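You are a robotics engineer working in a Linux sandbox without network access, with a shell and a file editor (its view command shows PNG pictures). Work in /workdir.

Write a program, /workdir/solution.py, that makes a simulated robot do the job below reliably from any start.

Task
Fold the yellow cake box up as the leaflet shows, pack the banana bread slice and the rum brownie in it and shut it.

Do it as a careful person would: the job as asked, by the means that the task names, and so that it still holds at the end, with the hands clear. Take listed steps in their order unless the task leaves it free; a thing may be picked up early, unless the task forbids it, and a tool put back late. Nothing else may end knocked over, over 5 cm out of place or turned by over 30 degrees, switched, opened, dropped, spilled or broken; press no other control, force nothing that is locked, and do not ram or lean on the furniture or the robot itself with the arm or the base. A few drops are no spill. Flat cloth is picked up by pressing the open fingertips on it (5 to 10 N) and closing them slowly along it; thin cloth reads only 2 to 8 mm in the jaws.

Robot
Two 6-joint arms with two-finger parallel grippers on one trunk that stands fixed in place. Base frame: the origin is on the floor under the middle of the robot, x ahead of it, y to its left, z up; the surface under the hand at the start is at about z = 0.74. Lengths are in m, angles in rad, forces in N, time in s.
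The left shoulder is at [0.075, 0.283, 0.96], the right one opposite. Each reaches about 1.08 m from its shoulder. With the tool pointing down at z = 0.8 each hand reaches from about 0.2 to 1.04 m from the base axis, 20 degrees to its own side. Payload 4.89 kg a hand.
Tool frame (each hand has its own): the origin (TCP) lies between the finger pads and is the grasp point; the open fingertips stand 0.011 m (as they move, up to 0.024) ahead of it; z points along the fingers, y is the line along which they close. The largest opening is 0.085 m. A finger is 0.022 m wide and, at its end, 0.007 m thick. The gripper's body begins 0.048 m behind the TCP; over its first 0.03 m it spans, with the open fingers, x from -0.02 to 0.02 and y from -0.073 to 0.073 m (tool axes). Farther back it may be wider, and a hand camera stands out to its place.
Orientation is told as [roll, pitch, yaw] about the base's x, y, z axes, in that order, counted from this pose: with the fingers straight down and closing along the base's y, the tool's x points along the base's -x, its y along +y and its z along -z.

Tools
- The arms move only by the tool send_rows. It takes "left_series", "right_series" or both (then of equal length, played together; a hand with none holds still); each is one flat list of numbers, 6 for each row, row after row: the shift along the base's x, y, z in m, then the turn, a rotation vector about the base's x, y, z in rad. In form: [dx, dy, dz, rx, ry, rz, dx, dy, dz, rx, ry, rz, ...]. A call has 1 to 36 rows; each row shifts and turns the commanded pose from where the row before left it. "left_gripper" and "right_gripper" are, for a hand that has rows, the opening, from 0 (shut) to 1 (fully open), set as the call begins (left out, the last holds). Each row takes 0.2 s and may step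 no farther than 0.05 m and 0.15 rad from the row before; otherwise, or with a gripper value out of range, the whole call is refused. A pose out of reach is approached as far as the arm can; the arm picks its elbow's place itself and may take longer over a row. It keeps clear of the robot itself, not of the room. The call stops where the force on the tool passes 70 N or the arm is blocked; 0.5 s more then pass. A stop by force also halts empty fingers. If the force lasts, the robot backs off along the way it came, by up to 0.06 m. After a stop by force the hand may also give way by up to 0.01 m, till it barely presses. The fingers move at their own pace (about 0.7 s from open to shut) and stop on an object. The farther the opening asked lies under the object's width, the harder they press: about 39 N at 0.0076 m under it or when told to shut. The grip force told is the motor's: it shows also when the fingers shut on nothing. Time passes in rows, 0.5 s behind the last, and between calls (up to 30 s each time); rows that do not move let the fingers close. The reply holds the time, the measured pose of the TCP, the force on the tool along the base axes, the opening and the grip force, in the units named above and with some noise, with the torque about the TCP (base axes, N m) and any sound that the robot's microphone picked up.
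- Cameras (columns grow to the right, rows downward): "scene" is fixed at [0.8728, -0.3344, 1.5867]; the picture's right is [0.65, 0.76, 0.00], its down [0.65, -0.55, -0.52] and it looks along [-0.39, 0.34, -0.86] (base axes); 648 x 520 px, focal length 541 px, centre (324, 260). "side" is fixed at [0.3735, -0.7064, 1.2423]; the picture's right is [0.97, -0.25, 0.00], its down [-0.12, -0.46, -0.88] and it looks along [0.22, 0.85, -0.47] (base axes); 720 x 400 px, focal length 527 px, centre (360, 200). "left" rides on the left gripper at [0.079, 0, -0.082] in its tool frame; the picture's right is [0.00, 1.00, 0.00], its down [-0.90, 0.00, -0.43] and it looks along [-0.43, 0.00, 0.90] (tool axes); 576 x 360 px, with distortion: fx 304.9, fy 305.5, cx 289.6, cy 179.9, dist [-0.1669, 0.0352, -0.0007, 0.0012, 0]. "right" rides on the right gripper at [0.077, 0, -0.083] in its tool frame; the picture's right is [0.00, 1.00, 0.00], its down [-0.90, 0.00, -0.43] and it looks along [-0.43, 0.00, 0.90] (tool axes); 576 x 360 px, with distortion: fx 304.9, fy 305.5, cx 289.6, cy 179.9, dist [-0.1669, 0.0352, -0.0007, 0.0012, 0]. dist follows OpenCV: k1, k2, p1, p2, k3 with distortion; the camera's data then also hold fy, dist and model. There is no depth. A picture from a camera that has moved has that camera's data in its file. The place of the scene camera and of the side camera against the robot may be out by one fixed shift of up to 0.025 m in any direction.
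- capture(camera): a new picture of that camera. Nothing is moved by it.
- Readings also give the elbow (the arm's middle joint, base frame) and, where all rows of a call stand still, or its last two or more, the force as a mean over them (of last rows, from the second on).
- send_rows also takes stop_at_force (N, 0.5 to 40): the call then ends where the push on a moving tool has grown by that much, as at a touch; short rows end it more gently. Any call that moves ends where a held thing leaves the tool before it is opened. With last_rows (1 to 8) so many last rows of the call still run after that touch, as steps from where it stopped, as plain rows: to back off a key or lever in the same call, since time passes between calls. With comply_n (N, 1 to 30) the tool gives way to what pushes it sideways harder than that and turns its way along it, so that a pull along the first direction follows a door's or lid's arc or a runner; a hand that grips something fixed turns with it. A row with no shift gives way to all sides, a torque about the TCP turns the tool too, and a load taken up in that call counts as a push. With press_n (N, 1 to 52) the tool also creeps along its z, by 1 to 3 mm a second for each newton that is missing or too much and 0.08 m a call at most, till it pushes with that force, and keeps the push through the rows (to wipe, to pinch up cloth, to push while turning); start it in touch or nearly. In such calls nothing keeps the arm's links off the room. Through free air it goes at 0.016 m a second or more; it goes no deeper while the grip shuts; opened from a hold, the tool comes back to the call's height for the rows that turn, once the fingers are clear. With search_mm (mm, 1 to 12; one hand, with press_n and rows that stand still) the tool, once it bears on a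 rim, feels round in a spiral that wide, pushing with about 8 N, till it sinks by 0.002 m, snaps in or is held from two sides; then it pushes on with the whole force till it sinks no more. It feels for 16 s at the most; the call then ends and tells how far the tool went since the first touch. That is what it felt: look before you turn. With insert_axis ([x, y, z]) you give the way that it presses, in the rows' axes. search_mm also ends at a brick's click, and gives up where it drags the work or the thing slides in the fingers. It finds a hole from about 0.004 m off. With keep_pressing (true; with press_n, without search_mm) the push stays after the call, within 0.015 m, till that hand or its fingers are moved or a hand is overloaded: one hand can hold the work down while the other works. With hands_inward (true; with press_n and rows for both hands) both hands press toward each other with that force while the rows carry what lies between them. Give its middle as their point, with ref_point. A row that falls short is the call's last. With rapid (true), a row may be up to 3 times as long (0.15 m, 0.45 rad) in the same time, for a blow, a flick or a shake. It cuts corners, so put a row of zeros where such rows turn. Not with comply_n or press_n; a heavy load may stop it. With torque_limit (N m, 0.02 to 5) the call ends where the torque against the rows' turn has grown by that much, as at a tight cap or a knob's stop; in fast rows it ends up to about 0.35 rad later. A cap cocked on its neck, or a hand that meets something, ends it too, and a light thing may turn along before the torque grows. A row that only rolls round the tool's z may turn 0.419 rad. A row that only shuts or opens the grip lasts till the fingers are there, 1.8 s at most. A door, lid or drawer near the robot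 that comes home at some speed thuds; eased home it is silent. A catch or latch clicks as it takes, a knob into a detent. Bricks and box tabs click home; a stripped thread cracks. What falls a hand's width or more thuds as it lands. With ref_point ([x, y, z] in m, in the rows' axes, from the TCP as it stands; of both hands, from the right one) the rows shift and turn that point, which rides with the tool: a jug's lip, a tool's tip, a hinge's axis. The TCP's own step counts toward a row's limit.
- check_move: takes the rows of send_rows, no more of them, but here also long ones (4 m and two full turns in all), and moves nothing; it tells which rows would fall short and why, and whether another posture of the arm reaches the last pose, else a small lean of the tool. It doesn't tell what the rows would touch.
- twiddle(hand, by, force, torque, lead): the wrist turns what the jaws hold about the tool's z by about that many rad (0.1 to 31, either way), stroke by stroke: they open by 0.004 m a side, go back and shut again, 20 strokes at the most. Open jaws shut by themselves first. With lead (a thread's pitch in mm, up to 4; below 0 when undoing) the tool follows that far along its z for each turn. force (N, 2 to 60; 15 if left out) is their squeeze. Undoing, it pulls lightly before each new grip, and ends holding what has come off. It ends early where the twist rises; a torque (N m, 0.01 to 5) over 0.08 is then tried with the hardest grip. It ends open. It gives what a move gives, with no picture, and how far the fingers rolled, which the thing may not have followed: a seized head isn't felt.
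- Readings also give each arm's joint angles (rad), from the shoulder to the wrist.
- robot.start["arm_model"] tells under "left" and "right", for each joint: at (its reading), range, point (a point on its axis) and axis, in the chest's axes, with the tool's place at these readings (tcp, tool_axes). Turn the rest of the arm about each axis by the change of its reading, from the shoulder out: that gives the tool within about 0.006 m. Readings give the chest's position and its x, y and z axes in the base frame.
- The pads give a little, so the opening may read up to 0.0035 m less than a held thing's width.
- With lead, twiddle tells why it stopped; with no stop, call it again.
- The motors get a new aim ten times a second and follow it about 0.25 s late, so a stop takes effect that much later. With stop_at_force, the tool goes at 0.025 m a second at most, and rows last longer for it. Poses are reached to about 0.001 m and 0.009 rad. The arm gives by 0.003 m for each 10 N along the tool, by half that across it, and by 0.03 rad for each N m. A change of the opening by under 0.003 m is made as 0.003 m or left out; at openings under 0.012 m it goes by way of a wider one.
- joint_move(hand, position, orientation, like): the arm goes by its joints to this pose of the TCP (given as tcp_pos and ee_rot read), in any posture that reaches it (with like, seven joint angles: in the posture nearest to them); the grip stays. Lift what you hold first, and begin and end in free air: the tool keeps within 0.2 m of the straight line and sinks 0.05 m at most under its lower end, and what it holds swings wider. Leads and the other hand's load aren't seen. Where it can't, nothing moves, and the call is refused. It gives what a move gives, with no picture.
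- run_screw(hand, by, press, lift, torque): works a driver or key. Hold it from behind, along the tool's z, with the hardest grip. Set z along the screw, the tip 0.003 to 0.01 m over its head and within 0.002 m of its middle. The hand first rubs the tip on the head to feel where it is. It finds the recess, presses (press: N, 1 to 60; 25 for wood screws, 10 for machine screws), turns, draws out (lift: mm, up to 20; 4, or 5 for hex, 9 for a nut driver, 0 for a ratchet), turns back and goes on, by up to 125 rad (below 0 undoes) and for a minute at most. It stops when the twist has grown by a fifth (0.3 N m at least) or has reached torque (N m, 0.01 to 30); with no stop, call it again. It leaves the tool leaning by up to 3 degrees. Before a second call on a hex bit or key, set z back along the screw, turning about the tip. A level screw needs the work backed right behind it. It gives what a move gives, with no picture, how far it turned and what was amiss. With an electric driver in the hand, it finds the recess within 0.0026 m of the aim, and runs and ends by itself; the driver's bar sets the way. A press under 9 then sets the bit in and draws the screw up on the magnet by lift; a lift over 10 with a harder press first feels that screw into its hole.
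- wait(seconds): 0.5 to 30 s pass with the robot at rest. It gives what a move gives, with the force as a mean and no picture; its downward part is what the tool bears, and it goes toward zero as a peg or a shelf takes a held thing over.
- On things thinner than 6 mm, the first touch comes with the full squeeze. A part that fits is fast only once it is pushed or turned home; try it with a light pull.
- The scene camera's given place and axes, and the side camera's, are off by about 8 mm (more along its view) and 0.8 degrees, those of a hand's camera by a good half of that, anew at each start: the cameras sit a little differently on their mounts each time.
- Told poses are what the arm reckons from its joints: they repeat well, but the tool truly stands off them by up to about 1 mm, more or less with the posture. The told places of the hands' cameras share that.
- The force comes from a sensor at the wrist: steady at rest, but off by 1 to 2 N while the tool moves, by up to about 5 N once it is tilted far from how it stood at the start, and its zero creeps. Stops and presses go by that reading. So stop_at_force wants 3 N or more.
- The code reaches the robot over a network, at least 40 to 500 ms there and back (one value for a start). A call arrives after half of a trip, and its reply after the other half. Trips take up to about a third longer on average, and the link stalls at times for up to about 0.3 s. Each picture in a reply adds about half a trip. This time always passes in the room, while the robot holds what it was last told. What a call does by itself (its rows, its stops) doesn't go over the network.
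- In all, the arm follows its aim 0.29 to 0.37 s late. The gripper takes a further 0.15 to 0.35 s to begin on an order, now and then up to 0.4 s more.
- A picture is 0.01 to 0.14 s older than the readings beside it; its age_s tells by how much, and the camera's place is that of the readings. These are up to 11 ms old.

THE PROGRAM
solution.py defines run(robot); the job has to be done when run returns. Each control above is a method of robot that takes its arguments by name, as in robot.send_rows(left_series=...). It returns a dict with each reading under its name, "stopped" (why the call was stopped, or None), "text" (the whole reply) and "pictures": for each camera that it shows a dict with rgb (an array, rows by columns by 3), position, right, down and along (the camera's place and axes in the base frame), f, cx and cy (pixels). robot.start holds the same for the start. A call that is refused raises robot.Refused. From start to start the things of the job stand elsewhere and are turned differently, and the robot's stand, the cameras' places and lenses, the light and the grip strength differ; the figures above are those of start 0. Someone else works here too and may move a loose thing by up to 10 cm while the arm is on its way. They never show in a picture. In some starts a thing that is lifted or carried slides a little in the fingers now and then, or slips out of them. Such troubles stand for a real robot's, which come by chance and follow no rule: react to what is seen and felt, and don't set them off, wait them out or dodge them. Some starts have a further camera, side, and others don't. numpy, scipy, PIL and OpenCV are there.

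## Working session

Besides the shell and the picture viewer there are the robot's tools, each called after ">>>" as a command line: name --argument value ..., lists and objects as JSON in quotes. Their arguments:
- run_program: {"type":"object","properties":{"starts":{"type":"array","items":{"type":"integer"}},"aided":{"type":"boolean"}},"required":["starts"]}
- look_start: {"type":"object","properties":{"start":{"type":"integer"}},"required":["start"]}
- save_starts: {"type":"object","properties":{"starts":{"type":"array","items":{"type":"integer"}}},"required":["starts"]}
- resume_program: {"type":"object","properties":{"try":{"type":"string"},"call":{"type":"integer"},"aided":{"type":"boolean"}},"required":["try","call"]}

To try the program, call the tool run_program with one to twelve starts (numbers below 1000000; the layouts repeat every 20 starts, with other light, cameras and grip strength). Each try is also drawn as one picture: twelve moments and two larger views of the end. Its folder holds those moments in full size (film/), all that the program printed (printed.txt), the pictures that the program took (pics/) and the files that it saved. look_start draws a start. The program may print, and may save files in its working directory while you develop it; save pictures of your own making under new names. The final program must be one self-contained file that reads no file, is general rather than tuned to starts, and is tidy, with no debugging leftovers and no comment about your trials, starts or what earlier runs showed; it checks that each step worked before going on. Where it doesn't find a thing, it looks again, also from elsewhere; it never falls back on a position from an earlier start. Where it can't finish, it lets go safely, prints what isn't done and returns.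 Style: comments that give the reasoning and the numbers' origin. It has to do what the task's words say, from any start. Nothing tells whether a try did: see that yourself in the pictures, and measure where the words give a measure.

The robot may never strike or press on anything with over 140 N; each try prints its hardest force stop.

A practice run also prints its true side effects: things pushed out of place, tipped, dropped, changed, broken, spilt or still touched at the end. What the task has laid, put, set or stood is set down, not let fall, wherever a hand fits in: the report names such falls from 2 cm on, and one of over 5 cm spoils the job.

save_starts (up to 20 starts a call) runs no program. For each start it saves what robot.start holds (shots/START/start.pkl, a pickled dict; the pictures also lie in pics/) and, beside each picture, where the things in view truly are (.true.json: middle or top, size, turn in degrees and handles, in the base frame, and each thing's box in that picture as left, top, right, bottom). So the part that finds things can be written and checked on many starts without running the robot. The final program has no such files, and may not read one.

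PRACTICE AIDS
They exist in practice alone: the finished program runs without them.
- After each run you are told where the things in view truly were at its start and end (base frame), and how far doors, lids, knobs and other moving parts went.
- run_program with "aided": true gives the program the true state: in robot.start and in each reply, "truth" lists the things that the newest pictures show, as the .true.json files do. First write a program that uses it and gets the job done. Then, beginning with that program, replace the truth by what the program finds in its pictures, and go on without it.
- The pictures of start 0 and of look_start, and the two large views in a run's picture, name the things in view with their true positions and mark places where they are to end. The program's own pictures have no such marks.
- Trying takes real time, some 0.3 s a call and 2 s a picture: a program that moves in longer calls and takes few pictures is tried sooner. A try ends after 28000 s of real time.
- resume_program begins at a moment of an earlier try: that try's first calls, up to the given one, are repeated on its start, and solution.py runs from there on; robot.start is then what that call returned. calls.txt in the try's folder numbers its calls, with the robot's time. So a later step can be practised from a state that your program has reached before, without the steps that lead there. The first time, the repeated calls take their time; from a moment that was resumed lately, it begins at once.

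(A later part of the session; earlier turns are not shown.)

>>> run_program --starts '[31,32,34,35,37,38]' --aided true

```text
start 31: the program ran to its end; ended at 778 s after 317 calls; force stops 0; side effects: none; picture: runs/063_start31/film.png
truly, at the start (base frame, m): yellow cake box middle [0.448, -0.008, 0.741], turned -72.0 degrees; banana bread slice middle [0.543, 0.313, 0.757], turned 154.0 degrees; yellow cake box inside top [0.45, -0.008, 0.743], turned -72.0 degrees; rum brownie middle [0.502, -0.269, 0.758], turned -86.0 degrees; white cake board middle [0.502, -0.269, 0.744], turned -90.0 degrees; yellow cake box left lid wing middle [0.594, 0.143, 0.741], turned to 0.0 degrees (shut 90.0, open 0.0); green cake board middle [0.543, 0.313, 0.744], turned 158.0 degrees; yellow cake box left back ear middle [0.504, 0.124, 0.741], turned to 0.0 degrees (shut 90.0, open 0.0); box leaflet middle [0.87, 0.134, 0.873], turned -82.0 degrees; yellow cake box lid flap middle [0.703, 0.075, 0.741], turned to 0.0 degrees (shut 90.0, open 0.0); yellow cake box lid middle [0.622, 0.048, 0.741], turned to 0.0 degrees (shut 90.0, open 0.0); yellow cake box right side middle [0.482, -0.112, 0.741], turned to 0.0 degrees (shut 90.0, open 0.0); yellow cake box right back ear middle [0.571, -0.083, 0.741], turned to 0.0 degrees (shut 90.0, open 0.0); yellow cake box right front ear middle [0.39, -0.142, 0.741], turned to -0.0 degrees (shut 90.0, open 0.0); yellow cake box back wall middle [0.538, 0.021, 0.741], turned to -0.0 degrees (shut 90.0, open 0.0); yellow cake box left side middle [0.414, 0.095, 0.741], turned to 0.0 degrees (shut 90.0, open 0.0)
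truly, at the end (base frame, m): yellow cake box middle [0.453, -0.01, 0.741], turned -80.0 degrees; banana bread slice middle [0.451, 0.012, 0.752], turned -170.0 degrees; yellow cake box inside top [0.455, -0.01, 0.743], turned -80.0 degrees; rum brownie middle [0.46, -0.049, 0.753], turned -80.0 degrees; yellow cake box right lid wing middle [0.472, -0.088, 0.77], turned to 94.8 degrees (shut 90.0, open 0.0); yellow cake box left lid wing middle [0.443, 0.07, 0.77], turned to 96.4 degrees (shut 90.0, open 0.0); yellow cake box right side middle [0.469, -0.095, 0.764], turned to 89.1 degrees (shut 90.0, open 0.0); yellow cake box left side middle [0.437, 0.076, 0.764], turned to 89.1 degrees (shut 90.0, open 0.0); yellow cake box right back ear middle [0.531, -0.058, 0.764], turned to 89.3 degrees (shut 90.0, open 0.0); yellow cake box left back ear middle [0.509, 0.063, 0.764], turned to 89.3 degrees (shut 90.0, open 0.0); white cake board middle [0.502, -0.269, 0.744], turned -90.0 degrees; yellow cake box lid middle [0.46, -0.009, 0.787], turned to 92.7 degrees (shut 90.0, open 0.0); yellow cake box left front ear middle [0.375, 0.035, 0.764], turned to 89.6 degrees (shut 90.0, open 0.0); yellow cake box right front ear middle [0.396, -0.079, 0.764], turned to 89.6 degrees (shut 90.0, open 0.0); yellow cake box wall top middle [0.385, -0.022, 0.787], turned to 88.2 degrees (shut 90.0, open 0.0); yellow cake box back wall middle [0.524, 0.003, 0.764], turned to 87.2 degrees (shut 90.0, open 0.0)
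truly, parts that move: yellow cake box left lid wing turns from 90 (shut) to 0 (open) degrees: 0 at the start, 0 to 162.9 on the way, 96.4 at the end; yellow cake box left back ear turns from 90 (shut) to 0 (open) degrees: 0 at the start, -10.7 to 158.4 on the way, 89.3 at the end; yellow cake box lid flap turns from 90 (shut) to 0 (open) degrees: 0 at the start, 0 to 104.7 on the way, 86.7 at the end; yellow cake box lid turns from 90 (shut) to 0 (open) degrees: 0 at the start, 0 to 92.7 on the way, 92.7 at the end; yellow cake box right side turns from 90 (shut) to 0 (open) degrees: 0 at the start, 0 to 139.3 on the way, 89.1 at the end; yellow cake box right back ear turns from 90 (shut) to 0 (open) degrees: 0 at the start, -10.2 to 158.4 on the way, 89.3 at the end; yellow cake box right front ear turns from 90 (shut) to 0 (open) degrees: -0 at the start, -10.2 to 156.3 on the way, 89.6 at the end; yellow cake box back wall turns from 90 (shut) to 0 (open) degrees: -0 at the start, -0.1 to 87.2 on the way, 87.2 at the end
317 calls BW=87 FW=89 IW=91 LBE=89 LF=87 LFE=90 LLW=97 LS=88 Ld=93 RBE=89 RFE=89 RLW=95 RS=88 WT=88

start 32: the program ran to its end; ended at 784 s after 319 calls; force stops 0; side effects: none; picture: runs/063_start32/film.png
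truly, at the start (base frame, m): yellow cake box middle [0.463, 0.042, 0.741], turned -104.0 degrees; banana bread slice middle [0.43, 0.373, 0.757], turned 121.0 degrees; yellow cake box inside top [0.465, 0.042, 0.743], turned -104.0 degrees; rum brownie middle [0.441, -0.197, 0.758], turned 73.0 degrees; yellow cake box right lid wing middle [0.619, -0.1, 0.741], turned to 0.0 degrees (shut 90.0, open 0.0); yellow cake box right back ear middle [0.527, -0.087, 0.741], turned to 0.0 degrees (shut 90.0, open 0.0); yellow cake box lid flap middle [0.723, -0.024, 0.741], turned to 0.0 degrees (shut 90.0, open 0.0); yellow cake box lid middle [0.641, -0.003, 0.741], turned to 0.0 degrees (shut 90.0, open 0.0); white cake board middle [0.441, -0.197, 0.744], turned 69.0 degrees; yellow cake box back wall middle [0.555, 0.019, 0.741], turned to -0.0 degrees (shut 90.0, open 0.0); yellow cake box right side middle [0.436, -0.064, 0.741], turned to 0.0 degrees (shut 90.0, open 0.0); box leaflet middle [0.879, 0.033, 0.873], turned -87.0 degrees; green cake board middle [0.43, 0.373, 0.744], turned 125.0 degrees; yellow cake box left lid wing middle [0.668, 0.092, 0.741], turned to 0.0 degrees (shut 90.0, open 0.0); bar towel middle [0.922, -0.348, 0.765], its own corners [[0.862, -0.356, 0.742], [0.895, -0.46, 0.749], [0.968, -0.366, 0.754], [0.848, -0.25, 0.741]], 18% lying open; yellow cake box left back ear middle [0.581, 0.125, 0.741], turned to 0.0 degrees (shut 90.0, open 0.0)
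truly, at the end (base frame, m): yellow cake box middle [0.461, 0.032, 0.741], turned -87.0 degrees; banana bread slice middle [0.461, 0.055, 0.752], turned -177.0 degrees; yellow cake box inside top [0.463, 0.032, 0.743], turned -87.0 degrees; rum brownie middle [0.465, -0.007, 0.753], turned 93.0 degrees; yellow cake box right lid wing middle [0.47, -0.048, 0.769], turned to 96.4 degrees (shut 90.0, open 0.0); yellow cake box left lid wing middle [0.462, 0.112, 0.769], turned to 96.4 degrees (shut 90.0, open 0.0); yellow cake box right side middle [0.466, -0.055, 0.764], turned to 89.2 degrees (shut 90.0, open 0.0); yellow cake box left side middle [0.457, 0.118, 0.764], turned to 89.2 degrees (shut 90.0, open 0.0); yellow cake box right back ear middle [0.533, -0.026, 0.764], turned to 89.3 degrees (shut 90.0, open 0.0); yellow cake box left back ear middle [0.527, 0.096, 0.764], turned to 89.3 degrees (shut 90.0, open 0.0); white cake board middle [0.441, -0.197, 0.744], turned 69.0 degrees; yellow cake box lid middle [0.468, 0.032, 0.786], turned to 93.2 degrees (shut 90.0, open 0.0); yellow cake box left front ear middle [0.39, 0.087, 0.764], turned to 89.6 degrees (shut 90.0, open 0.0); yellow cake box right front ear middle [0.396, -0.03, 0.764], turned to 89.6 degrees (shut 90.0, open 0.0); yellow cake box wall top middle [0.393, 0.028, 0.787], turned to 88.7 degrees (shut 90.0, open 0.0); yellow cake box back wall middle [0.534, 0.035, 0.764], turned to 87.2 degrees (shut 90.0, open 0.0)
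truly, parts that move: yellow cake box right lid wing turns from 90 (shut) to 0 (open) degrees: 0 at the start, 0 to 162.9 on the way, 96.4 at the end; yellow cake box right back ear turns from 90 (shut) to 0 (open) degrees: 0 at the start, -9 to 158.2 on the way, 89.3 at the end; yellow cake box lid flap turns from 90 (shut) to 0 (open) degrees: 0 at the start, 0 to 107 on the way, 86.4 at the end; yellow cake box lid turns from 90 (shut) to 0 (open) degrees: 0 at the start, 0 to 93.2 on the way, 93.2 at the end; yellow cake box back wall turns from 90 (shut) to 0 (open) degrees: -0 at the start, -0.1 to 87.3 on the way, 87.2 at the end; yellow cake box right side turns from 90 (shut) to 0 (open) degrees: 0 at the start, 0 to 138.8 on the way, 89.2 at the end; yellow cake box left lid wing turns from 90 (shut) to 0 (open) degrees: 0 at the start, 0 to 162.9 on the way, 96.4 at the end; yellow cake box left back ear turns from 90 (shut) to 0 (open) degrees: 0 at the start, -13.1 to 156.6 on the way, 89.3 at the end
319 calls BW=87 FW=89 IW=91 LBE=89 LF=87 LFE=90 LLW=97 LS=89 Ld=93 RBE=90 RFE=90 RLW=96 RS=89 WT=89

start 34: the program ran to its end; ended at 807 s after 364 calls; force stops 0; side effects: none; picture: runs/063_start34/film.png
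truly, at the start (base frame, m): yellow cake box middle [0.466, 0.015, 0.741], turned -87.0 degrees; banana bread slice middle [0.5, 0.301, 0.757], turned -47.0 degrees; yellow cake box inside top [0.467, 0.015, 0.743], turned -87.0 degrees; rum brownie middle [0.429, -0.2, 0.758], turned 169.0 degrees; green cake board middle [0.5, 0.301, 0.744], turned -43.0 degrees; yellow cake box right lid wing middle [0.656, -0.075, 0.741], turned to 0.0 degrees (shut 90.0, open 0.0); yellow cake box right back ear middle [0.564, -0.089, 0.741], turned to 0.0 degrees (shut 90.0, open 0.0); yellow cake box left back ear middle [0.554, 0.128, 0.741], turned to 0.0 degrees (shut 90.0, open 0.0); yellow cake box left lid wing middle [0.647, 0.123, 0.741], turned to 0.0 degrees (shut 90.0, open 0.0); yellow cake box right side middle [0.471, -0.094, 0.741], turned to 0.0 degrees (shut 90.0, open 0.0); white cake board middle [0.429, -0.2, 0.744], turned 165.0 degrees; yellow cake box left side middle [0.461, 0.124, 0.741], turned to 0.0 degrees (shut 90.0, open 0.0); yellow cake box lid middle [0.649, 0.024, 0.741], turned to 0.0 degrees (shut 90.0, open 0.0); yellow cake box back wall middle [0.56, 0.02, 0.741], turned to -0.0 degrees (shut 90.0, open 0.0); yellow cake box lid flap middle [0.733, 0.028, 0.741], turned to 0.0 degrees (shut 90.0, open 0.0); box leaflet middle [0.856, 0.059, 0.873], turned -90.0 degrees
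truly, at the end (base frame, m): yellow cake box middle [0.436, 0.029, 0.741], turned -86.0 degrees; banana bread slice middle [0.436, 0.054, 0.752], turned 4.0 degrees; yellow cake box inside top [0.438, 0.029, 0.743], turned -86.0 degrees; rum brownie middle [0.441, -0.009, 0.753], turned -86.0 degrees; yellow cake box right lid wing middle [0.446, -0.05, 0.771], turned to 96.8 degrees (shut 90.0, open 0.0); yellow cake box left lid wing middle [0.435, 0.109, 0.771], turned to 97.0 degrees (shut 90.0, open 0.0); yellow cake box right side middle [0.442, -0.057, 0.764], turned to 89.2 degrees (shut 90.0, open 0.0); yellow cake box left side middle [0.43, 0.116, 0.764], turned to 89.2 degrees (shut 90.0, open 0.0); yellow cake box left back ear middle [0.5, 0.095, 0.764], turned to 89.4 degrees (shut 90.0, open 0.0); yellow cake box right back ear middle [0.509, -0.027, 0.764], turned to 89.4 degrees (shut 90.0, open 0.0); white cake board middle [0.43, -0.198, 0.744], turned 165.0 degrees; yellow cake box lid middle [0.443, 0.03, 0.787], turned to 92.0 degrees (shut 90.0, open 0.0); green cake board middle [0.5, 0.301, 0.744], turned -42.0 degrees; yellow cake box right front ear middle [0.372, -0.034, 0.764], turned to 89.6 degrees (shut 90.0, open 0.0); yellow cake box left front ear middle [0.364, 0.083, 0.764], turned to 89.6 degrees (shut 90.0, open 0.0); yellow cake box wall top middle [0.368, 0.025, 0.787], turned to 88.7 degrees (shut 90.0, open 0.0)
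truly, parts that move: yellow cake box right lid wing turns from 90 (shut) to 0 (open) degrees: 0 at the start, 0 to 163.4 on the way, 96.8 at the end; yellow cake box right back ear turns from 90 (shut) to 0 (open) degrees: 0 at the start, -11.7 to 157.5 on the way, 89.4 at the end; yellow cake box left back ear turns from 90 (shut) to 0 (open) degrees: 0 at the start, -9.5 to 158 on the way, 89.4 at the end; yellow cake box left lid wing turns from 90 (shut) to 0 (open) degrees: 0 at the start, 0 to 163.6 on the way, 97 at the end; yellow cake box right side turns from 90 (shut) to 0 (open) degrees: 0 at the start, 0 to 140 on the way, 89.2 at the end; yellow cake box left side turns from 90 (shut) to 0 (open) degrees: 0 at the start, 0 to 139 on the way, 89.2 at the end; yellow cake box lid turns from 90 (shut) to 0 (open) degrees: 0 at the start, 0 to 92 on the way, 92 at the end; yellow cake box back wall turns from 90 (shut) to 0 (open) degrees: -0 at the start, -0.1 to 90.7 on the way, 87.2 at the end
pack the rum brownie: the rum brownie has slipped out
pack the rum brownie: not yet done
pack the rum brownie: the rum brownie is not where it was
pack the rum brownie: not yet done
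364 calls BW=88 FW=89 IW=90 LBE=89 LF=88 LFE=90 LLW=97 LS=88 Ld=92 RBE=89 RFE=90 RLW=97 RS=88 WT=89

start 35: the program ran to its end; ended at 740 s after 325 calls; force stops 0; side effects: none; picture: runs/063_start35/film.png
truly, at the start (base frame, m): yellow cake box middle [0.468, -0.077, 0.741], turned -85.0 degrees; banana bread slice middle [0.511, 0.2, 0.757], turned 173.0 degrees; yellow cake box inside top [0.47, -0.077, 0.743], turned -85.0 degrees; rum brownie middle [0.472, -0.294, 0.758], turned -67.0 degrees; green cake board middle [0.511, 0.2, 0.744], turned 177.0 degrees; yellow cake box left back ear middle [0.552, 0.04, 0.741], turned to 0.0 degrees (shut 90.0, open 0.0); yellow cake box left side middle [0.458, 0.032, 0.741], turned to 0.0 degrees (shut 90.0, open 0.0); yellow cake box left lid wing middle [0.645, 0.038, 0.741], turned to 0.0 degrees (shut 90.0, open 0.0); white cake board middle [0.472, -0.294, 0.744], turned -71.0 degrees; yellow cake box right side middle [0.478, -0.186, 0.741], turned to 0.0 degrees (shut 90.0, open 0.0); yellow cake box right back ear middle [0.571, -0.177, 0.741], turned to 0.0 degrees (shut 90.0, open 0.0); yellow cake box right front ear middle [0.382, -0.194, 0.741], turned to -0.0 degrees (shut 90.0, open 0.0); yellow cake box left front ear middle [0.362, 0.023, 0.741], turned to -0.0 degrees (shut 90.0, open 0.0); yellow cake box back wall middle [0.562, -0.068, 0.741], turned to -0.0 degrees (shut 90.0, open 0.0); yellow cake box lid middle [0.651, -0.06, 0.741], turned to 0.0 degrees (shut 90.0, open 0.0); yellow cake box right lid wing middle [0.662, -0.159, 0.741], turned to 0.0 degrees (shut 90.0, open 0.0)
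truly, at the end (base frame, m): yellow cake box middle [0.439, -0.055, 0.741], turned -84.0 degrees; banana bread slice middle [0.438, -0.029, 0.752], turned -174.0 degrees; yellow cake box inside top [0.441, -0.055, 0.743], turned -84.0 degrees; rum brownie middle [0.445, -0.093, 0.753], turned -84.0 degrees; yellow cake box right lid wing middle [0.452, -0.133, 0.769], turned to 99.0 degrees (shut 90.0, open 0.0); yellow cake box left lid wing middle [0.435, 0.026, 0.769], turned to 94.5 degrees (shut 90.0, open 0.0); yellow cake box right side middle [0.449, -0.141, 0.764], turned to 89.2 degrees (shut 90.0, open 0.0); yellow cake box left side middle [0.43, 0.031, 0.764], turned to 89.2 degrees (shut 90.0, open 0.0); yellow cake box right back ear middle [0.514, -0.108, 0.764], turned to 89.5 degrees (shut 90.0, open 0.0); white cake board middle [0.472, -0.294, 0.744], turned -71.0 degrees; yellow cake box left back ear middle [0.5, 0.014, 0.764], turned to 89.5 degrees (shut 90.0, open 0.0); green cake board middle [0.511, 0.2, 0.744], turned 177.0 degrees; yellow cake box lid middle [0.446, -0.054, 0.786], turned to 93.0 degrees (shut 90.0, open 0.0); yellow cake box right front ear middle [0.378, -0.12, 0.764], turned to 89.6 degrees (shut 90.0, open 0.0); yellow cake box left front ear middle [0.365, -0.005, 0.764], turned to 89.6 degrees (shut 90.0, open 0.0); yellow cake box wall top middle [0.371, -0.063, 0.787], turned to 81.7 degrees (shut 90.0, open 0.0)
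truly, parts that move: yellow cake box left back ear turns from 90 (shut) to 0 (open) degrees: 0 at the start, -5.8 to 159.7 on the way, 89.5 at the end; yellow cake box left side turns from 90 (shut) to 0 (open) degrees: 0 at the start, 0 to 137.2 on the way, 89.2 at the end; yellow cake box left lid wing turns from 90 (shut) to 0 (open) degrees: 0 at the start, 0 to 160 on the way, 94.5 at the end; yellow cake box right side turns from 90 (shut) to 0 (open) degrees: 0 at the start, 0 to 141.1 on the way, 89.2 at the end; yellow cake box right back ear turns from 90 (shut) to 0 (open) degrees: 0 at the start, -13.9 to 154.3 on the way, 89.5 at the end; yellow cake box right front ear turns from 90 (shut) to 0 (open) degrees: -0 at the start, -13.9 to 151.4 on the way, 89.6 at the end; yellow cake box left front ear turns from 90 (shut) to 0 (open) degrees: -0 at the start, -5.9 to 156.3 on the way, 89.6 at the end; yellow cake box back wall turns from 90 (shut) to 0 (open) degrees: -0 at the start, -0.1 to 90.6 on the way, 87.2 at the end
325 calls BW=87 FW=89 IW=98 LBE=90 LF=87 LFE=90 LLW=95 LS=89 Ld=92 RBE=90 RFE=90 RLW=99 RS=89 WT=82

start 37: the program ran to its end; ended at 772 s after 323 calls; force stops 0; side effects: none; picture: runs/063_start37/film.png
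truly, at the start (base frame, m): yellow cake box middle [0.566, -0.009, 0.741], turned -55.0 degrees; banana bread slice middle [0.579, 0.281, 0.757], turned 126.0 degrees; yellow cake box inside top [0.567, -0.008, 0.743], turned -55.0 degrees; rum brownie middle [0.537, -0.263, 0.758], turned 148.0 degrees; white cake board middle [0.537, -0.263, 0.744], turned 144.0 degrees; green cake board middle [0.579, 0.281, 0.744], turned 130.0 degrees; yellow cake box right front ear middle [0.55, -0.153, 0.741], turned to -0.0 degrees (shut 90.0, open 0.0); yellow cake box left back ear middle [0.579, 0.134, 0.741], turned to 0.0 degrees (shut 90.0, open 0.0); yellow cake box right side middle [0.629, -0.098, 0.741], turned to 0.0 degrees (shut 90.0, open 0.0); yellow cake box left lid wing middle [0.66, 0.18, 0.741], turned to 0.0 degrees (shut 90.0, open 0.0); yellow cake box left side middle [0.503, 0.08, 0.741], turned to 0.0 degrees (shut 90.0, open 0.0); yellow cake box wall top middle [0.468, -0.078, 0.741], turned to -0.0 degrees (shut 90.0, open 0.0); yellow cake box inner wall middle [0.447, -0.093, 0.741], turned to 0.0 degrees (shut 90.0, open 0.0); yellow cake box front wall middle [0.489, -0.063, 0.741], turned to -0.0 degrees (shut 90.0, open 0.0); yellow cake box right back ear middle [0.705, -0.043, 0.741], turned to 0.0 degrees (shut 90.0, open 0.0); yellow cake box back wall middle [0.643, 0.046, 0.741], turned to -0.0 degrees (shut 90.0, open 0.0)
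truly, at the end (base frame, m): yellow cake box middle [0.5, 0.004, 0.741], turned -81.0 degrees; banana bread slice middle [0.497, 0.029, 0.752], turned -171.0 degrees; yellow cake box inside top [0.501, 0.005, 0.743], turned -81.0 degrees; rum brownie middle [0.508, -0.034, 0.753], turned -81.0 degrees; yellow cake box right lid wing middle [0.517, -0.074, 0.769], turned to 95.0 degrees (shut 90.0, open 0.0); yellow cake box left lid wing middle [0.491, 0.084, 0.769], turned to 96.5 degrees (shut 90.0, open 0.0); yellow cake box right side middle [0.514, -0.081, 0.764], turned to 89.2 degrees (shut 90.0, open 0.0); yellow cake box left side middle [0.486, 0.09, 0.764], turned to 89.2 degrees (shut 90.0, open 0.0); yellow cake box right back ear middle [0.577, -0.045, 0.764], turned to 89.3 degrees (shut 90.0, open 0.0); yellow cake box left back ear middle [0.558, 0.076, 0.764], turned to 89.3 degrees (shut 90.0, open 0.0); white cake board middle [0.536, -0.264, 0.744], turned 145.0 degrees; yellow cake box lid middle [0.507, 0.006, 0.786], turned to 93.0 degrees (shut 90.0, open 0.0); yellow cake box right front ear middle [0.442, -0.064, 0.764], turned to 89.6 degrees (shut 90.0, open 0.0); yellow cake box left front ear middle [0.423, 0.051, 0.764], turned to 89.6 degrees (shut 90.0, open 0.0); green cake board middle [0.579, 0.281, 0.744], turned 130.0 degrees; yellow cake box wall top middle [0.432, -0.006, 0.787], turned to 88.6 degrees (shut 90.0, open 0.0)
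truly, parts that move: yellow cake box right front ear turns from 90 (shut) to 0 (open) degrees: -0 at the start, -11 to 154.3 on the way, 89.6 at the end; yellow cake box left back ear turns from 90 (shut) to 0 (open) degrees: 0 at the start, -11.8 to 157.7 on the way, 89.3 at the end; yellow cake box right side turns from 90 (shut) to 0 (open) degrees: 0 at the start, 0 to 139.7 on the way, 89.2 at the end; yellow cake box left lid wing turns from 90 (shut) to 0 (open) degrees: 0 at the start, 0 to 163.2 on the way, 96.5 at the end; yellow cake box left side turns from 90 (shut) to 0 (open) degrees: 0 at the start, 0 to 140.1 on the way, 89.2 at the end; yellow cake box wall top turns from 90 (shut) to 0 (open) degrees: -0 at the start, -0 to 90.1 on the way, 88.6 at the end; yellow cake box inner wall turns from 90 (shut) to 0 (open) degrees: 0 at the start, 0 to 123.9 on the way, 90.5 at the end; yellow cake box front wall turns from 90 (shut) to 0 (open) degrees: -0 at the start, -0 to 90.6 on the way, 89.3 at the end
323 calls BW=87 FW=89 IW=90 LBE=89 LF=87 LFE=90 LLW=97 LS=89 Ld=93 RBE=89 RFE=90 RLW=95 RS=89 WT=89

start 38: the program ran to its end; ended at 762 s after 341 calls; force stops 0; side effects: none; picture: runs/063_start38/film.png
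truly, at the start (base frame, m): yellow cake box middle [0.624, -0.026, 0.741], turned -58.0 degrees; banana bread slice middle [0.702, 0.317, 0.757], turned 66.0 degrees; yellow cake box inside top [0.626, -0.025, 0.743], turned -58.0 degrees; rum brownie middle [0.579, -0.311, 0.758], turned -58.0 degrees; yellow cake box left back ear middle [0.645, 0.116, 0.741], turned to 0.0 degrees (shut 90.0, open 0.0); yellow cake box right front ear middle [0.6, -0.17, 0.741], turned to -0.0 degrees (shut 90.0, open 0.0); green cake board middle [0.702, 0.317, 0.744], turned 70.0 degrees; white cake board middle [0.579, -0.311, 0.744], turned -62.0 degrees; yellow cake box left side middle [0.566, 0.066, 0.741], turned to 0.0 degrees (shut 90.0, open 0.0); yellow cake box left lid wing middle [0.729, 0.157, 0.741], turned to 0.0 degrees (shut 90.0, open 0.0); yellow cake box inner wall middle [0.501, -0.103, 0.741], turned to 0.0 degrees (shut 90.0, open 0.0); yellow cake box wall top middle [0.522, -0.09, 0.741], turned to -0.0 degrees (shut 90.0, open 0.0); yellow cake box right side middle [0.682, -0.118, 0.741], turned to 0.0 degrees (shut 90.0, open 0.0); yellow cake box front wall middle [0.544, -0.076, 0.741], turned to -0.0 degrees (shut 90.0, open 0.0); yellow cake box left front ear middle [0.484, 0.015, 0.741], turned to -0.0 degrees (shut 90.0, open 0.0); yellow cake box back wall middle [0.704, 0.024, 0.741], turned to -0.0 degrees (shut 90.0, open 0.0)
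truly, at the end (base frame, m): yellow cake box middle [0.507, -0.027, 0.741], turned -85.0 degrees; banana bread slice middle [0.507, -0.002, 0.752], turned -175.0 degrees; yellow cake box inside top [0.508, -0.027, 0.743], turned -85.0 degrees; rum brownie middle [0.513, -0.065, 0.753], turned -84.0 degrees; yellow cake box right lid wing middle [0.519, -0.106, 0.769], turned to 96.4 degrees (shut 90.0, open 0.0); yellow cake box left lid wing middle [0.503, 0.053, 0.769], turned to 98.1 degrees (shut 90.0, open 0.0); yellow cake box right side middle [0.515, -0.113, 0.764], turned to 89.3 degrees (shut 90.0, open 0.0); yellow cake box left side middle [0.498, 0.059, 0.764], turned to 89.3 degrees (shut 90.0, open 0.0); yellow cake box right back ear middle [0.581, -0.081, 0.764], turned to 89.3 degrees (shut 90.0, open 0.0); yellow cake box left back ear middle [0.569, 0.041, 0.764], turned to 89.3 degrees (shut 90.0, open 0.0); yellow cake box lid middle [0.514, -0.026, 0.786], turned to 93.1 degrees (shut 90.0, open 0.0); white cake board middle [0.579, -0.311, 0.744], turned -62.0 degrees; yellow cake box right front ear middle [0.444, -0.091, 0.764], turned to 89.6 degrees (shut 90.0, open 0.0); yellow cake box left front ear middle [0.433, 0.025, 0.764], turned to 89.6 degrees (shut 90.0, open 0.0); yellow cake box wall top middle [0.438, -0.033, 0.787], turned to 89.1 degrees (shut 90.0, open 0.0); yellow cake box back wall middle [0.579, -0.02, 0.764], turned to 87.2 degrees (shut 90.0, open 0.0)
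truly, parts that move: yellow cake box left back ear turns from 90 (shut) to 0 (open) degrees: 0 at the start, -8.5 to 156.7 on the way, 89.3 at the end; yellow cake box right front ear turns from 90 (shut) to 0 (open) degrees: -0 at the start, -10.3 to 152.5 on the way, 89.6 at the end; yellow cake box left side turns from 90 (shut) to 0 (open) degrees: 0 at the start, 0 to 138.5 on the way, 89.3 at the end; yellow cake box left lid wing turns from 90 (shut) to 0 (open) degrees: 0 at the start, 0 to 165.9 on the way, 98.1 at the end; yellow cake box inner wall turns from 90 (shut) to 0 (open) degrees: 0 at the start, 0 to 125.6 on the way, 90 at the end; yellow cake box wall top turns from 90 (shut) to 0 (open) degrees: -0 at the start, -0 to 90.5 on the way, 89.1 at the end; yellow cake box right side turns from 90 (shut) to 0 (open) degrees: 0 at the start, 0 to 139.3 on the way, 89.3 at the end; yellow cake box front wall turns from 90 (shut) to 0 (open) degrees: -0 at the start, -0 to 90.9 on the way, 89.3 at the end
341 calls BW=87 FW=89 IW=90 LBE=89 LF=87 LFE=90 LLW=98 LS=88 Ld=93 RBE=90 RFE=90 RLW=97 RS=88 WT=89
```

```bash
cd /workdir; grep -E "pack" runs/063_start34/log.txt | grep -vE "park|look_down_on:|view_from:789|view_from:79[0-9] [lr]\(" | awk '/CAP right/||f{f=1;print}' | sed -E 's/place=\[[^]]*\]//; s/box=\[[^]]*\][^ ]*//; s/pack\///; s/STOP stopped in row ([0-9]+) \((left|right) hand\): the held thing[^|]*/HT\1 /' | cut -c1-130 | sed -n '2,45p'
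```

```text
[261] set_down:1150 l(1 23 15.3) F(0 -0 1) w47/1.1 | ban@[ 0. 24. 21.],0,t0
[262] set_down:1151 l(2 24 5.7) F(0 -0 1) w47/0.7 | ban@[ 0. 25. 12.],0,t0
[263] set_down:1152 l(2 24 7.7) F(0 -1 1) w57/0.0 | 
[264] set_down:1153 l(1 24 77.0) F(-0 -0 0) w57/0.0 | 
[272] packed/look_down_on/view_from:794 CAP left  | 
[274] find_cake/view_from:794 CAP right  | 
[278] find_cake/look_down_on/view_from:794 CAP right  | 
[279] take:1136 r(-18 -226 38.1) F(-1 1 0) w64/0.1 | 
[280] take:1138 CAP right  | 
[281] take:1143 r(-18 -226 7.1) F(-0 1 3) w64/0.4 | 
[282] take:1145 r(-18 -226 9.5) F(-0 0 -0) w64/0.2 | 
[283] take:1146 r(-18 -226 7.7) F(-0 1 3) w47/0.3 HT6 | 
[284] take:1146 r(-18 -226 7.0) F(-0 0 4) w48/1.6 | 
[285] pack:1158 CAP right  | 
[286] pack:1170 r(-19 -226 57.9) F(0 1 -1) w46/0.1 | 
[287] pack:1171 CAP right  | 
[288] pack:1176 CAP right  | 
[296] packed/look_down_on/view_from:794 CAP right  | 
[298] find_cake/view_from:794 CAP right  | 
[302] find_cake/look_down_on/view_from:794 CAP right  | 
[303] take:1136 r(-19 -226 39.2) F(-0 1 -0) w64/0.1 |  rum@[ -48. -233.   18.],168,t0
[304] take:1138 CAP right  | 
[312] packed/look_down_on/view_from:794 CAP right  | 
[314] find_cake/view_from:794 CAP right  | 
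[318] find_cake/look_down_on/view_from:794 CAP right  | 
[319] take:1136 r(-49 -230 38.4) F(-0 0 0) w64/0.0 | 
[320] take:1138 CAP right  | 
[321] take:1143 r(-49 -230 7.0) F(-1 -1 4) w64/0.6 | 
[322] take:1145 r(-49 -230 14.8) F(0 0 -0) w64/0.0 | 
[323] take:1146 r(-49 -230 11.5) F(-0 0 1) w47/1.2 | 
[324] pack:1158 CAP right  | 
[325] pack:1170 r(-49 -230 57.2) F(-0 0 -2) w47/0.2 | rum@[ -48. -230.   64.],169,t0
[326] pack:1171 CAP right  | 
[327] pack:1170 r(2 -39 59.0) F(-1 0 -1) w47/0.9 | rum@[  2. -37.  66.],-90,t0
[328] pack:1171 CAP right  | 
[329] pack:1173 CAP left  | 
[330] set_down:1150 r(1 -39 15.9) F(-0 1 -1) w47/1.1 | rum@[  2. -38.  23.],-91,t0
[331] set_down:1151 r(1 -39 5.0) F(-0 1 1) w47/1.1 | rum@[  1. -38.  13.],-90,t0
[332] set_down:1152 r(1 -39 6.8) F(-0 0 -1) w56/0.1 | 
[333] set_down:1153 r(1 -40 78.4) F(-0 -0 -1) w56/0.2 | 
[341] packed/look_down_on/view_from:794 CAP right  | 
```

```bash
cd /workdir && for r in 063_start35 063_start37; do echo $r; grep -E "roll_front" runs/$r/log.txt | sed -E 's/place=\[[^]]*\]//; s/roll_front[^ ]* //; s/STOP stopped in row ([0-9]+) \((left|right) hand\): the held thing[^|]*/HT\1 /' | cut -c1-130 | tail -14; done; grep -E "WT=|IW=" runs/063_start35/log.txt | tail -8 | cut -c1-160
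```

```text
063_start35
[129] r(-60 -5 39.0) F(1 -1 11) w48/3.4 | FW=89 IW=101 LFE=90 LS=81 RFE=90 RS=81 WT=11 box=[ 0. -2. -0.],-0,0
[130] r(-61 -5 34.6) F(3 -0 11) w48/2.8 | IW=108 LS=82 RS=82 WT=13 box=[ 0. -2. -0.],-0,0
[131] r(-63 -5 31.2) F(3 0 12) w48/3.7 | IW=112 LS=83 RS=83 WT=16 box=[ 0. -2. -0.],-0,0
[132] r(-67 -5 27.2) F(4 0 14) w48/3.9 | IW=114 LS=84 RS=84 WT=23 box=[ 0. -2. -0.],-0,0
[133] r(-58 -5 21.2) F(-1 -0 4) w31/2.1 | IW=116 LS=85 RS=85 WT=24 box=[ 0. -2. -0.],-0,0
[134] r(-62 -5 17.9) F(1 -1 6) w22/5.5 | FW=90 IW=124 LS=86 RS=86 WT=30 box=[ 0. -2. -0.],-0,0
[135] r(-64 -5 15.2) F(3 -1 3) w17/8.0 | WT=41 box=[ 0. -2. -0.],-0,0
[136] l(30 2 76.1) F(-0 -1 0) w0/13.3 | IW=123 WT=44 box=[ 0. -2.  0.],-0,0
[137] l(-68 53 67.9) F(-0 -1 1) w0/12.4 | box=[ 0. -2.  0.],-0,0
[138] l(-68 53 58.4) F(-1 -1 3) w0/12.3 | box=[ 0. -2.  0.],-0,0
[139] l(-67 53 56.3) F(-1 -0 18) w0/12.6 HT5 | IW=102 LS=88 RS=88 WT=69 box=[ 0. -2.  0.],-0,0
[140] l(-66 53 55.5) F(-4 -0 32) w0/11.4 | IW=101 LFE=90 WT=71 box=[ 0. -2. -0.],-0,0
[141] r(-68 -5 13.0) F(1 1 -0) w9/16.1 heard: click, click | WT=80 box=[ 0. -2.  0.],-0,0
[142] r(-68 -5 15.0) F(-1 0 -0) w24/0.1 | IW=98 WT=82 box=[ 0. -2.  0.],-0,0
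063_start37
[129] r(-60 -5 36.9) F(2 1 6) w45/1.6 | IW=105 WT=10
[130] r(-62 -5 34.4) F(2 1 10) w46/2.2 | IW=109 LS=82 RS=82 WT=13
[131] r(-64 -5 30.5) F(3 -0 11) w46/3.2 | IW=112 LS=83 RS=83 WT=16
[132] r(-67 -5 26.3) F(6 1 11) w46/4.2 | IW=115 LS=84 RS=84 WT=21
[133] r(-58 -5 21.8) F(-1 -0 6) w31/3.0 | FW=91 IW=117 LFE=91 LS=85 RFE=91 RS=85 WT=23
[134] r(-63 -5 17.8) F(-1 -1 7) w20/3.8 | IW=124 LFE=90 LS=87 RFE=90 RS=87 WT=34
[135] r(-66 -5 15.4) F(1 -0 6) w15/8.3 | WT=44
[136] l(29 1 75.4) F(-0 -1 -1) w0/35.3 | 
[137] l(-68 53 67.7) F(-1 -1 0) w0/35.3 | IW=120 WT=50
[138] l(-68 53 58.5) F(-1 -1 -0) w0/35.4 | 
[139] l(-66 53 56.6) F(-2 0 18) w0/35.4 HT5 | IW=104 LS=88 RS=88 WT=68
[140] l(-65 53 55.5) F(-3 2 32) w0/33.4 | IW=101 WT=71
[141] r(-68 -5 13.9) F(6 1 0) w9/29.0 | IW=106 WT=75
[142] r(-69 -5 13.9) F(1 -0 0) w25/0.0 heard: click, click | IW=90 LS=89 RS=89 WT=90
[133] roll_front:994 r(-58 -5 21.2) F(-1 -0 4) w31/2.1 | IW=116 LS=85 RS=85 WT=24 box=[ 0. -2. -0.],-0,0
[134] roll_front:994 r(-62 -5 17.9) F(1 -1 6) w22/5.5 | FW=90 IW=124 LS=86 RS=86 WT=30 box=[ 0. -2. -0.],-0,0
[135] roll_front:994 r(-64 -5 15.2) F(3 -1 3) w17/8.0 | WT=41 box=[ 0. -2. -0.],-0,0
[136] roll_front/lift:625 l(30 2 76.1) F(-0 -1 0) w0/13.3 | IW=123 WT=44 box=[ 0. -2.  0.],-0,0
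[139] roll_front/press:615 l(-67 53 56.3) F(-1 -0 18) w0/12.6 STOP stopped in row 5 (right hand): the held thing left the tool; the commanded pose is now the me
[140] roll_front/press:615 l(-66 53 55.5) F(-4 -0 32) w0/11.4 | IW=101 LFE=90 WT=71 box=[ 0. -2. -0.],-0,0
[141] roll_front:1001 r(-68 -5 13.0) F(1 1 -0) w9/16.1 heard: click, click | WT=80 box=[ 0. -2.  0.],-0,0
[142] roll_front:1002 r(-68 -5 15.0) F(-1 0 -0) w24/0.1 | IW=98 WT=82 box=[ 0. -2.  0.],-0,0
```

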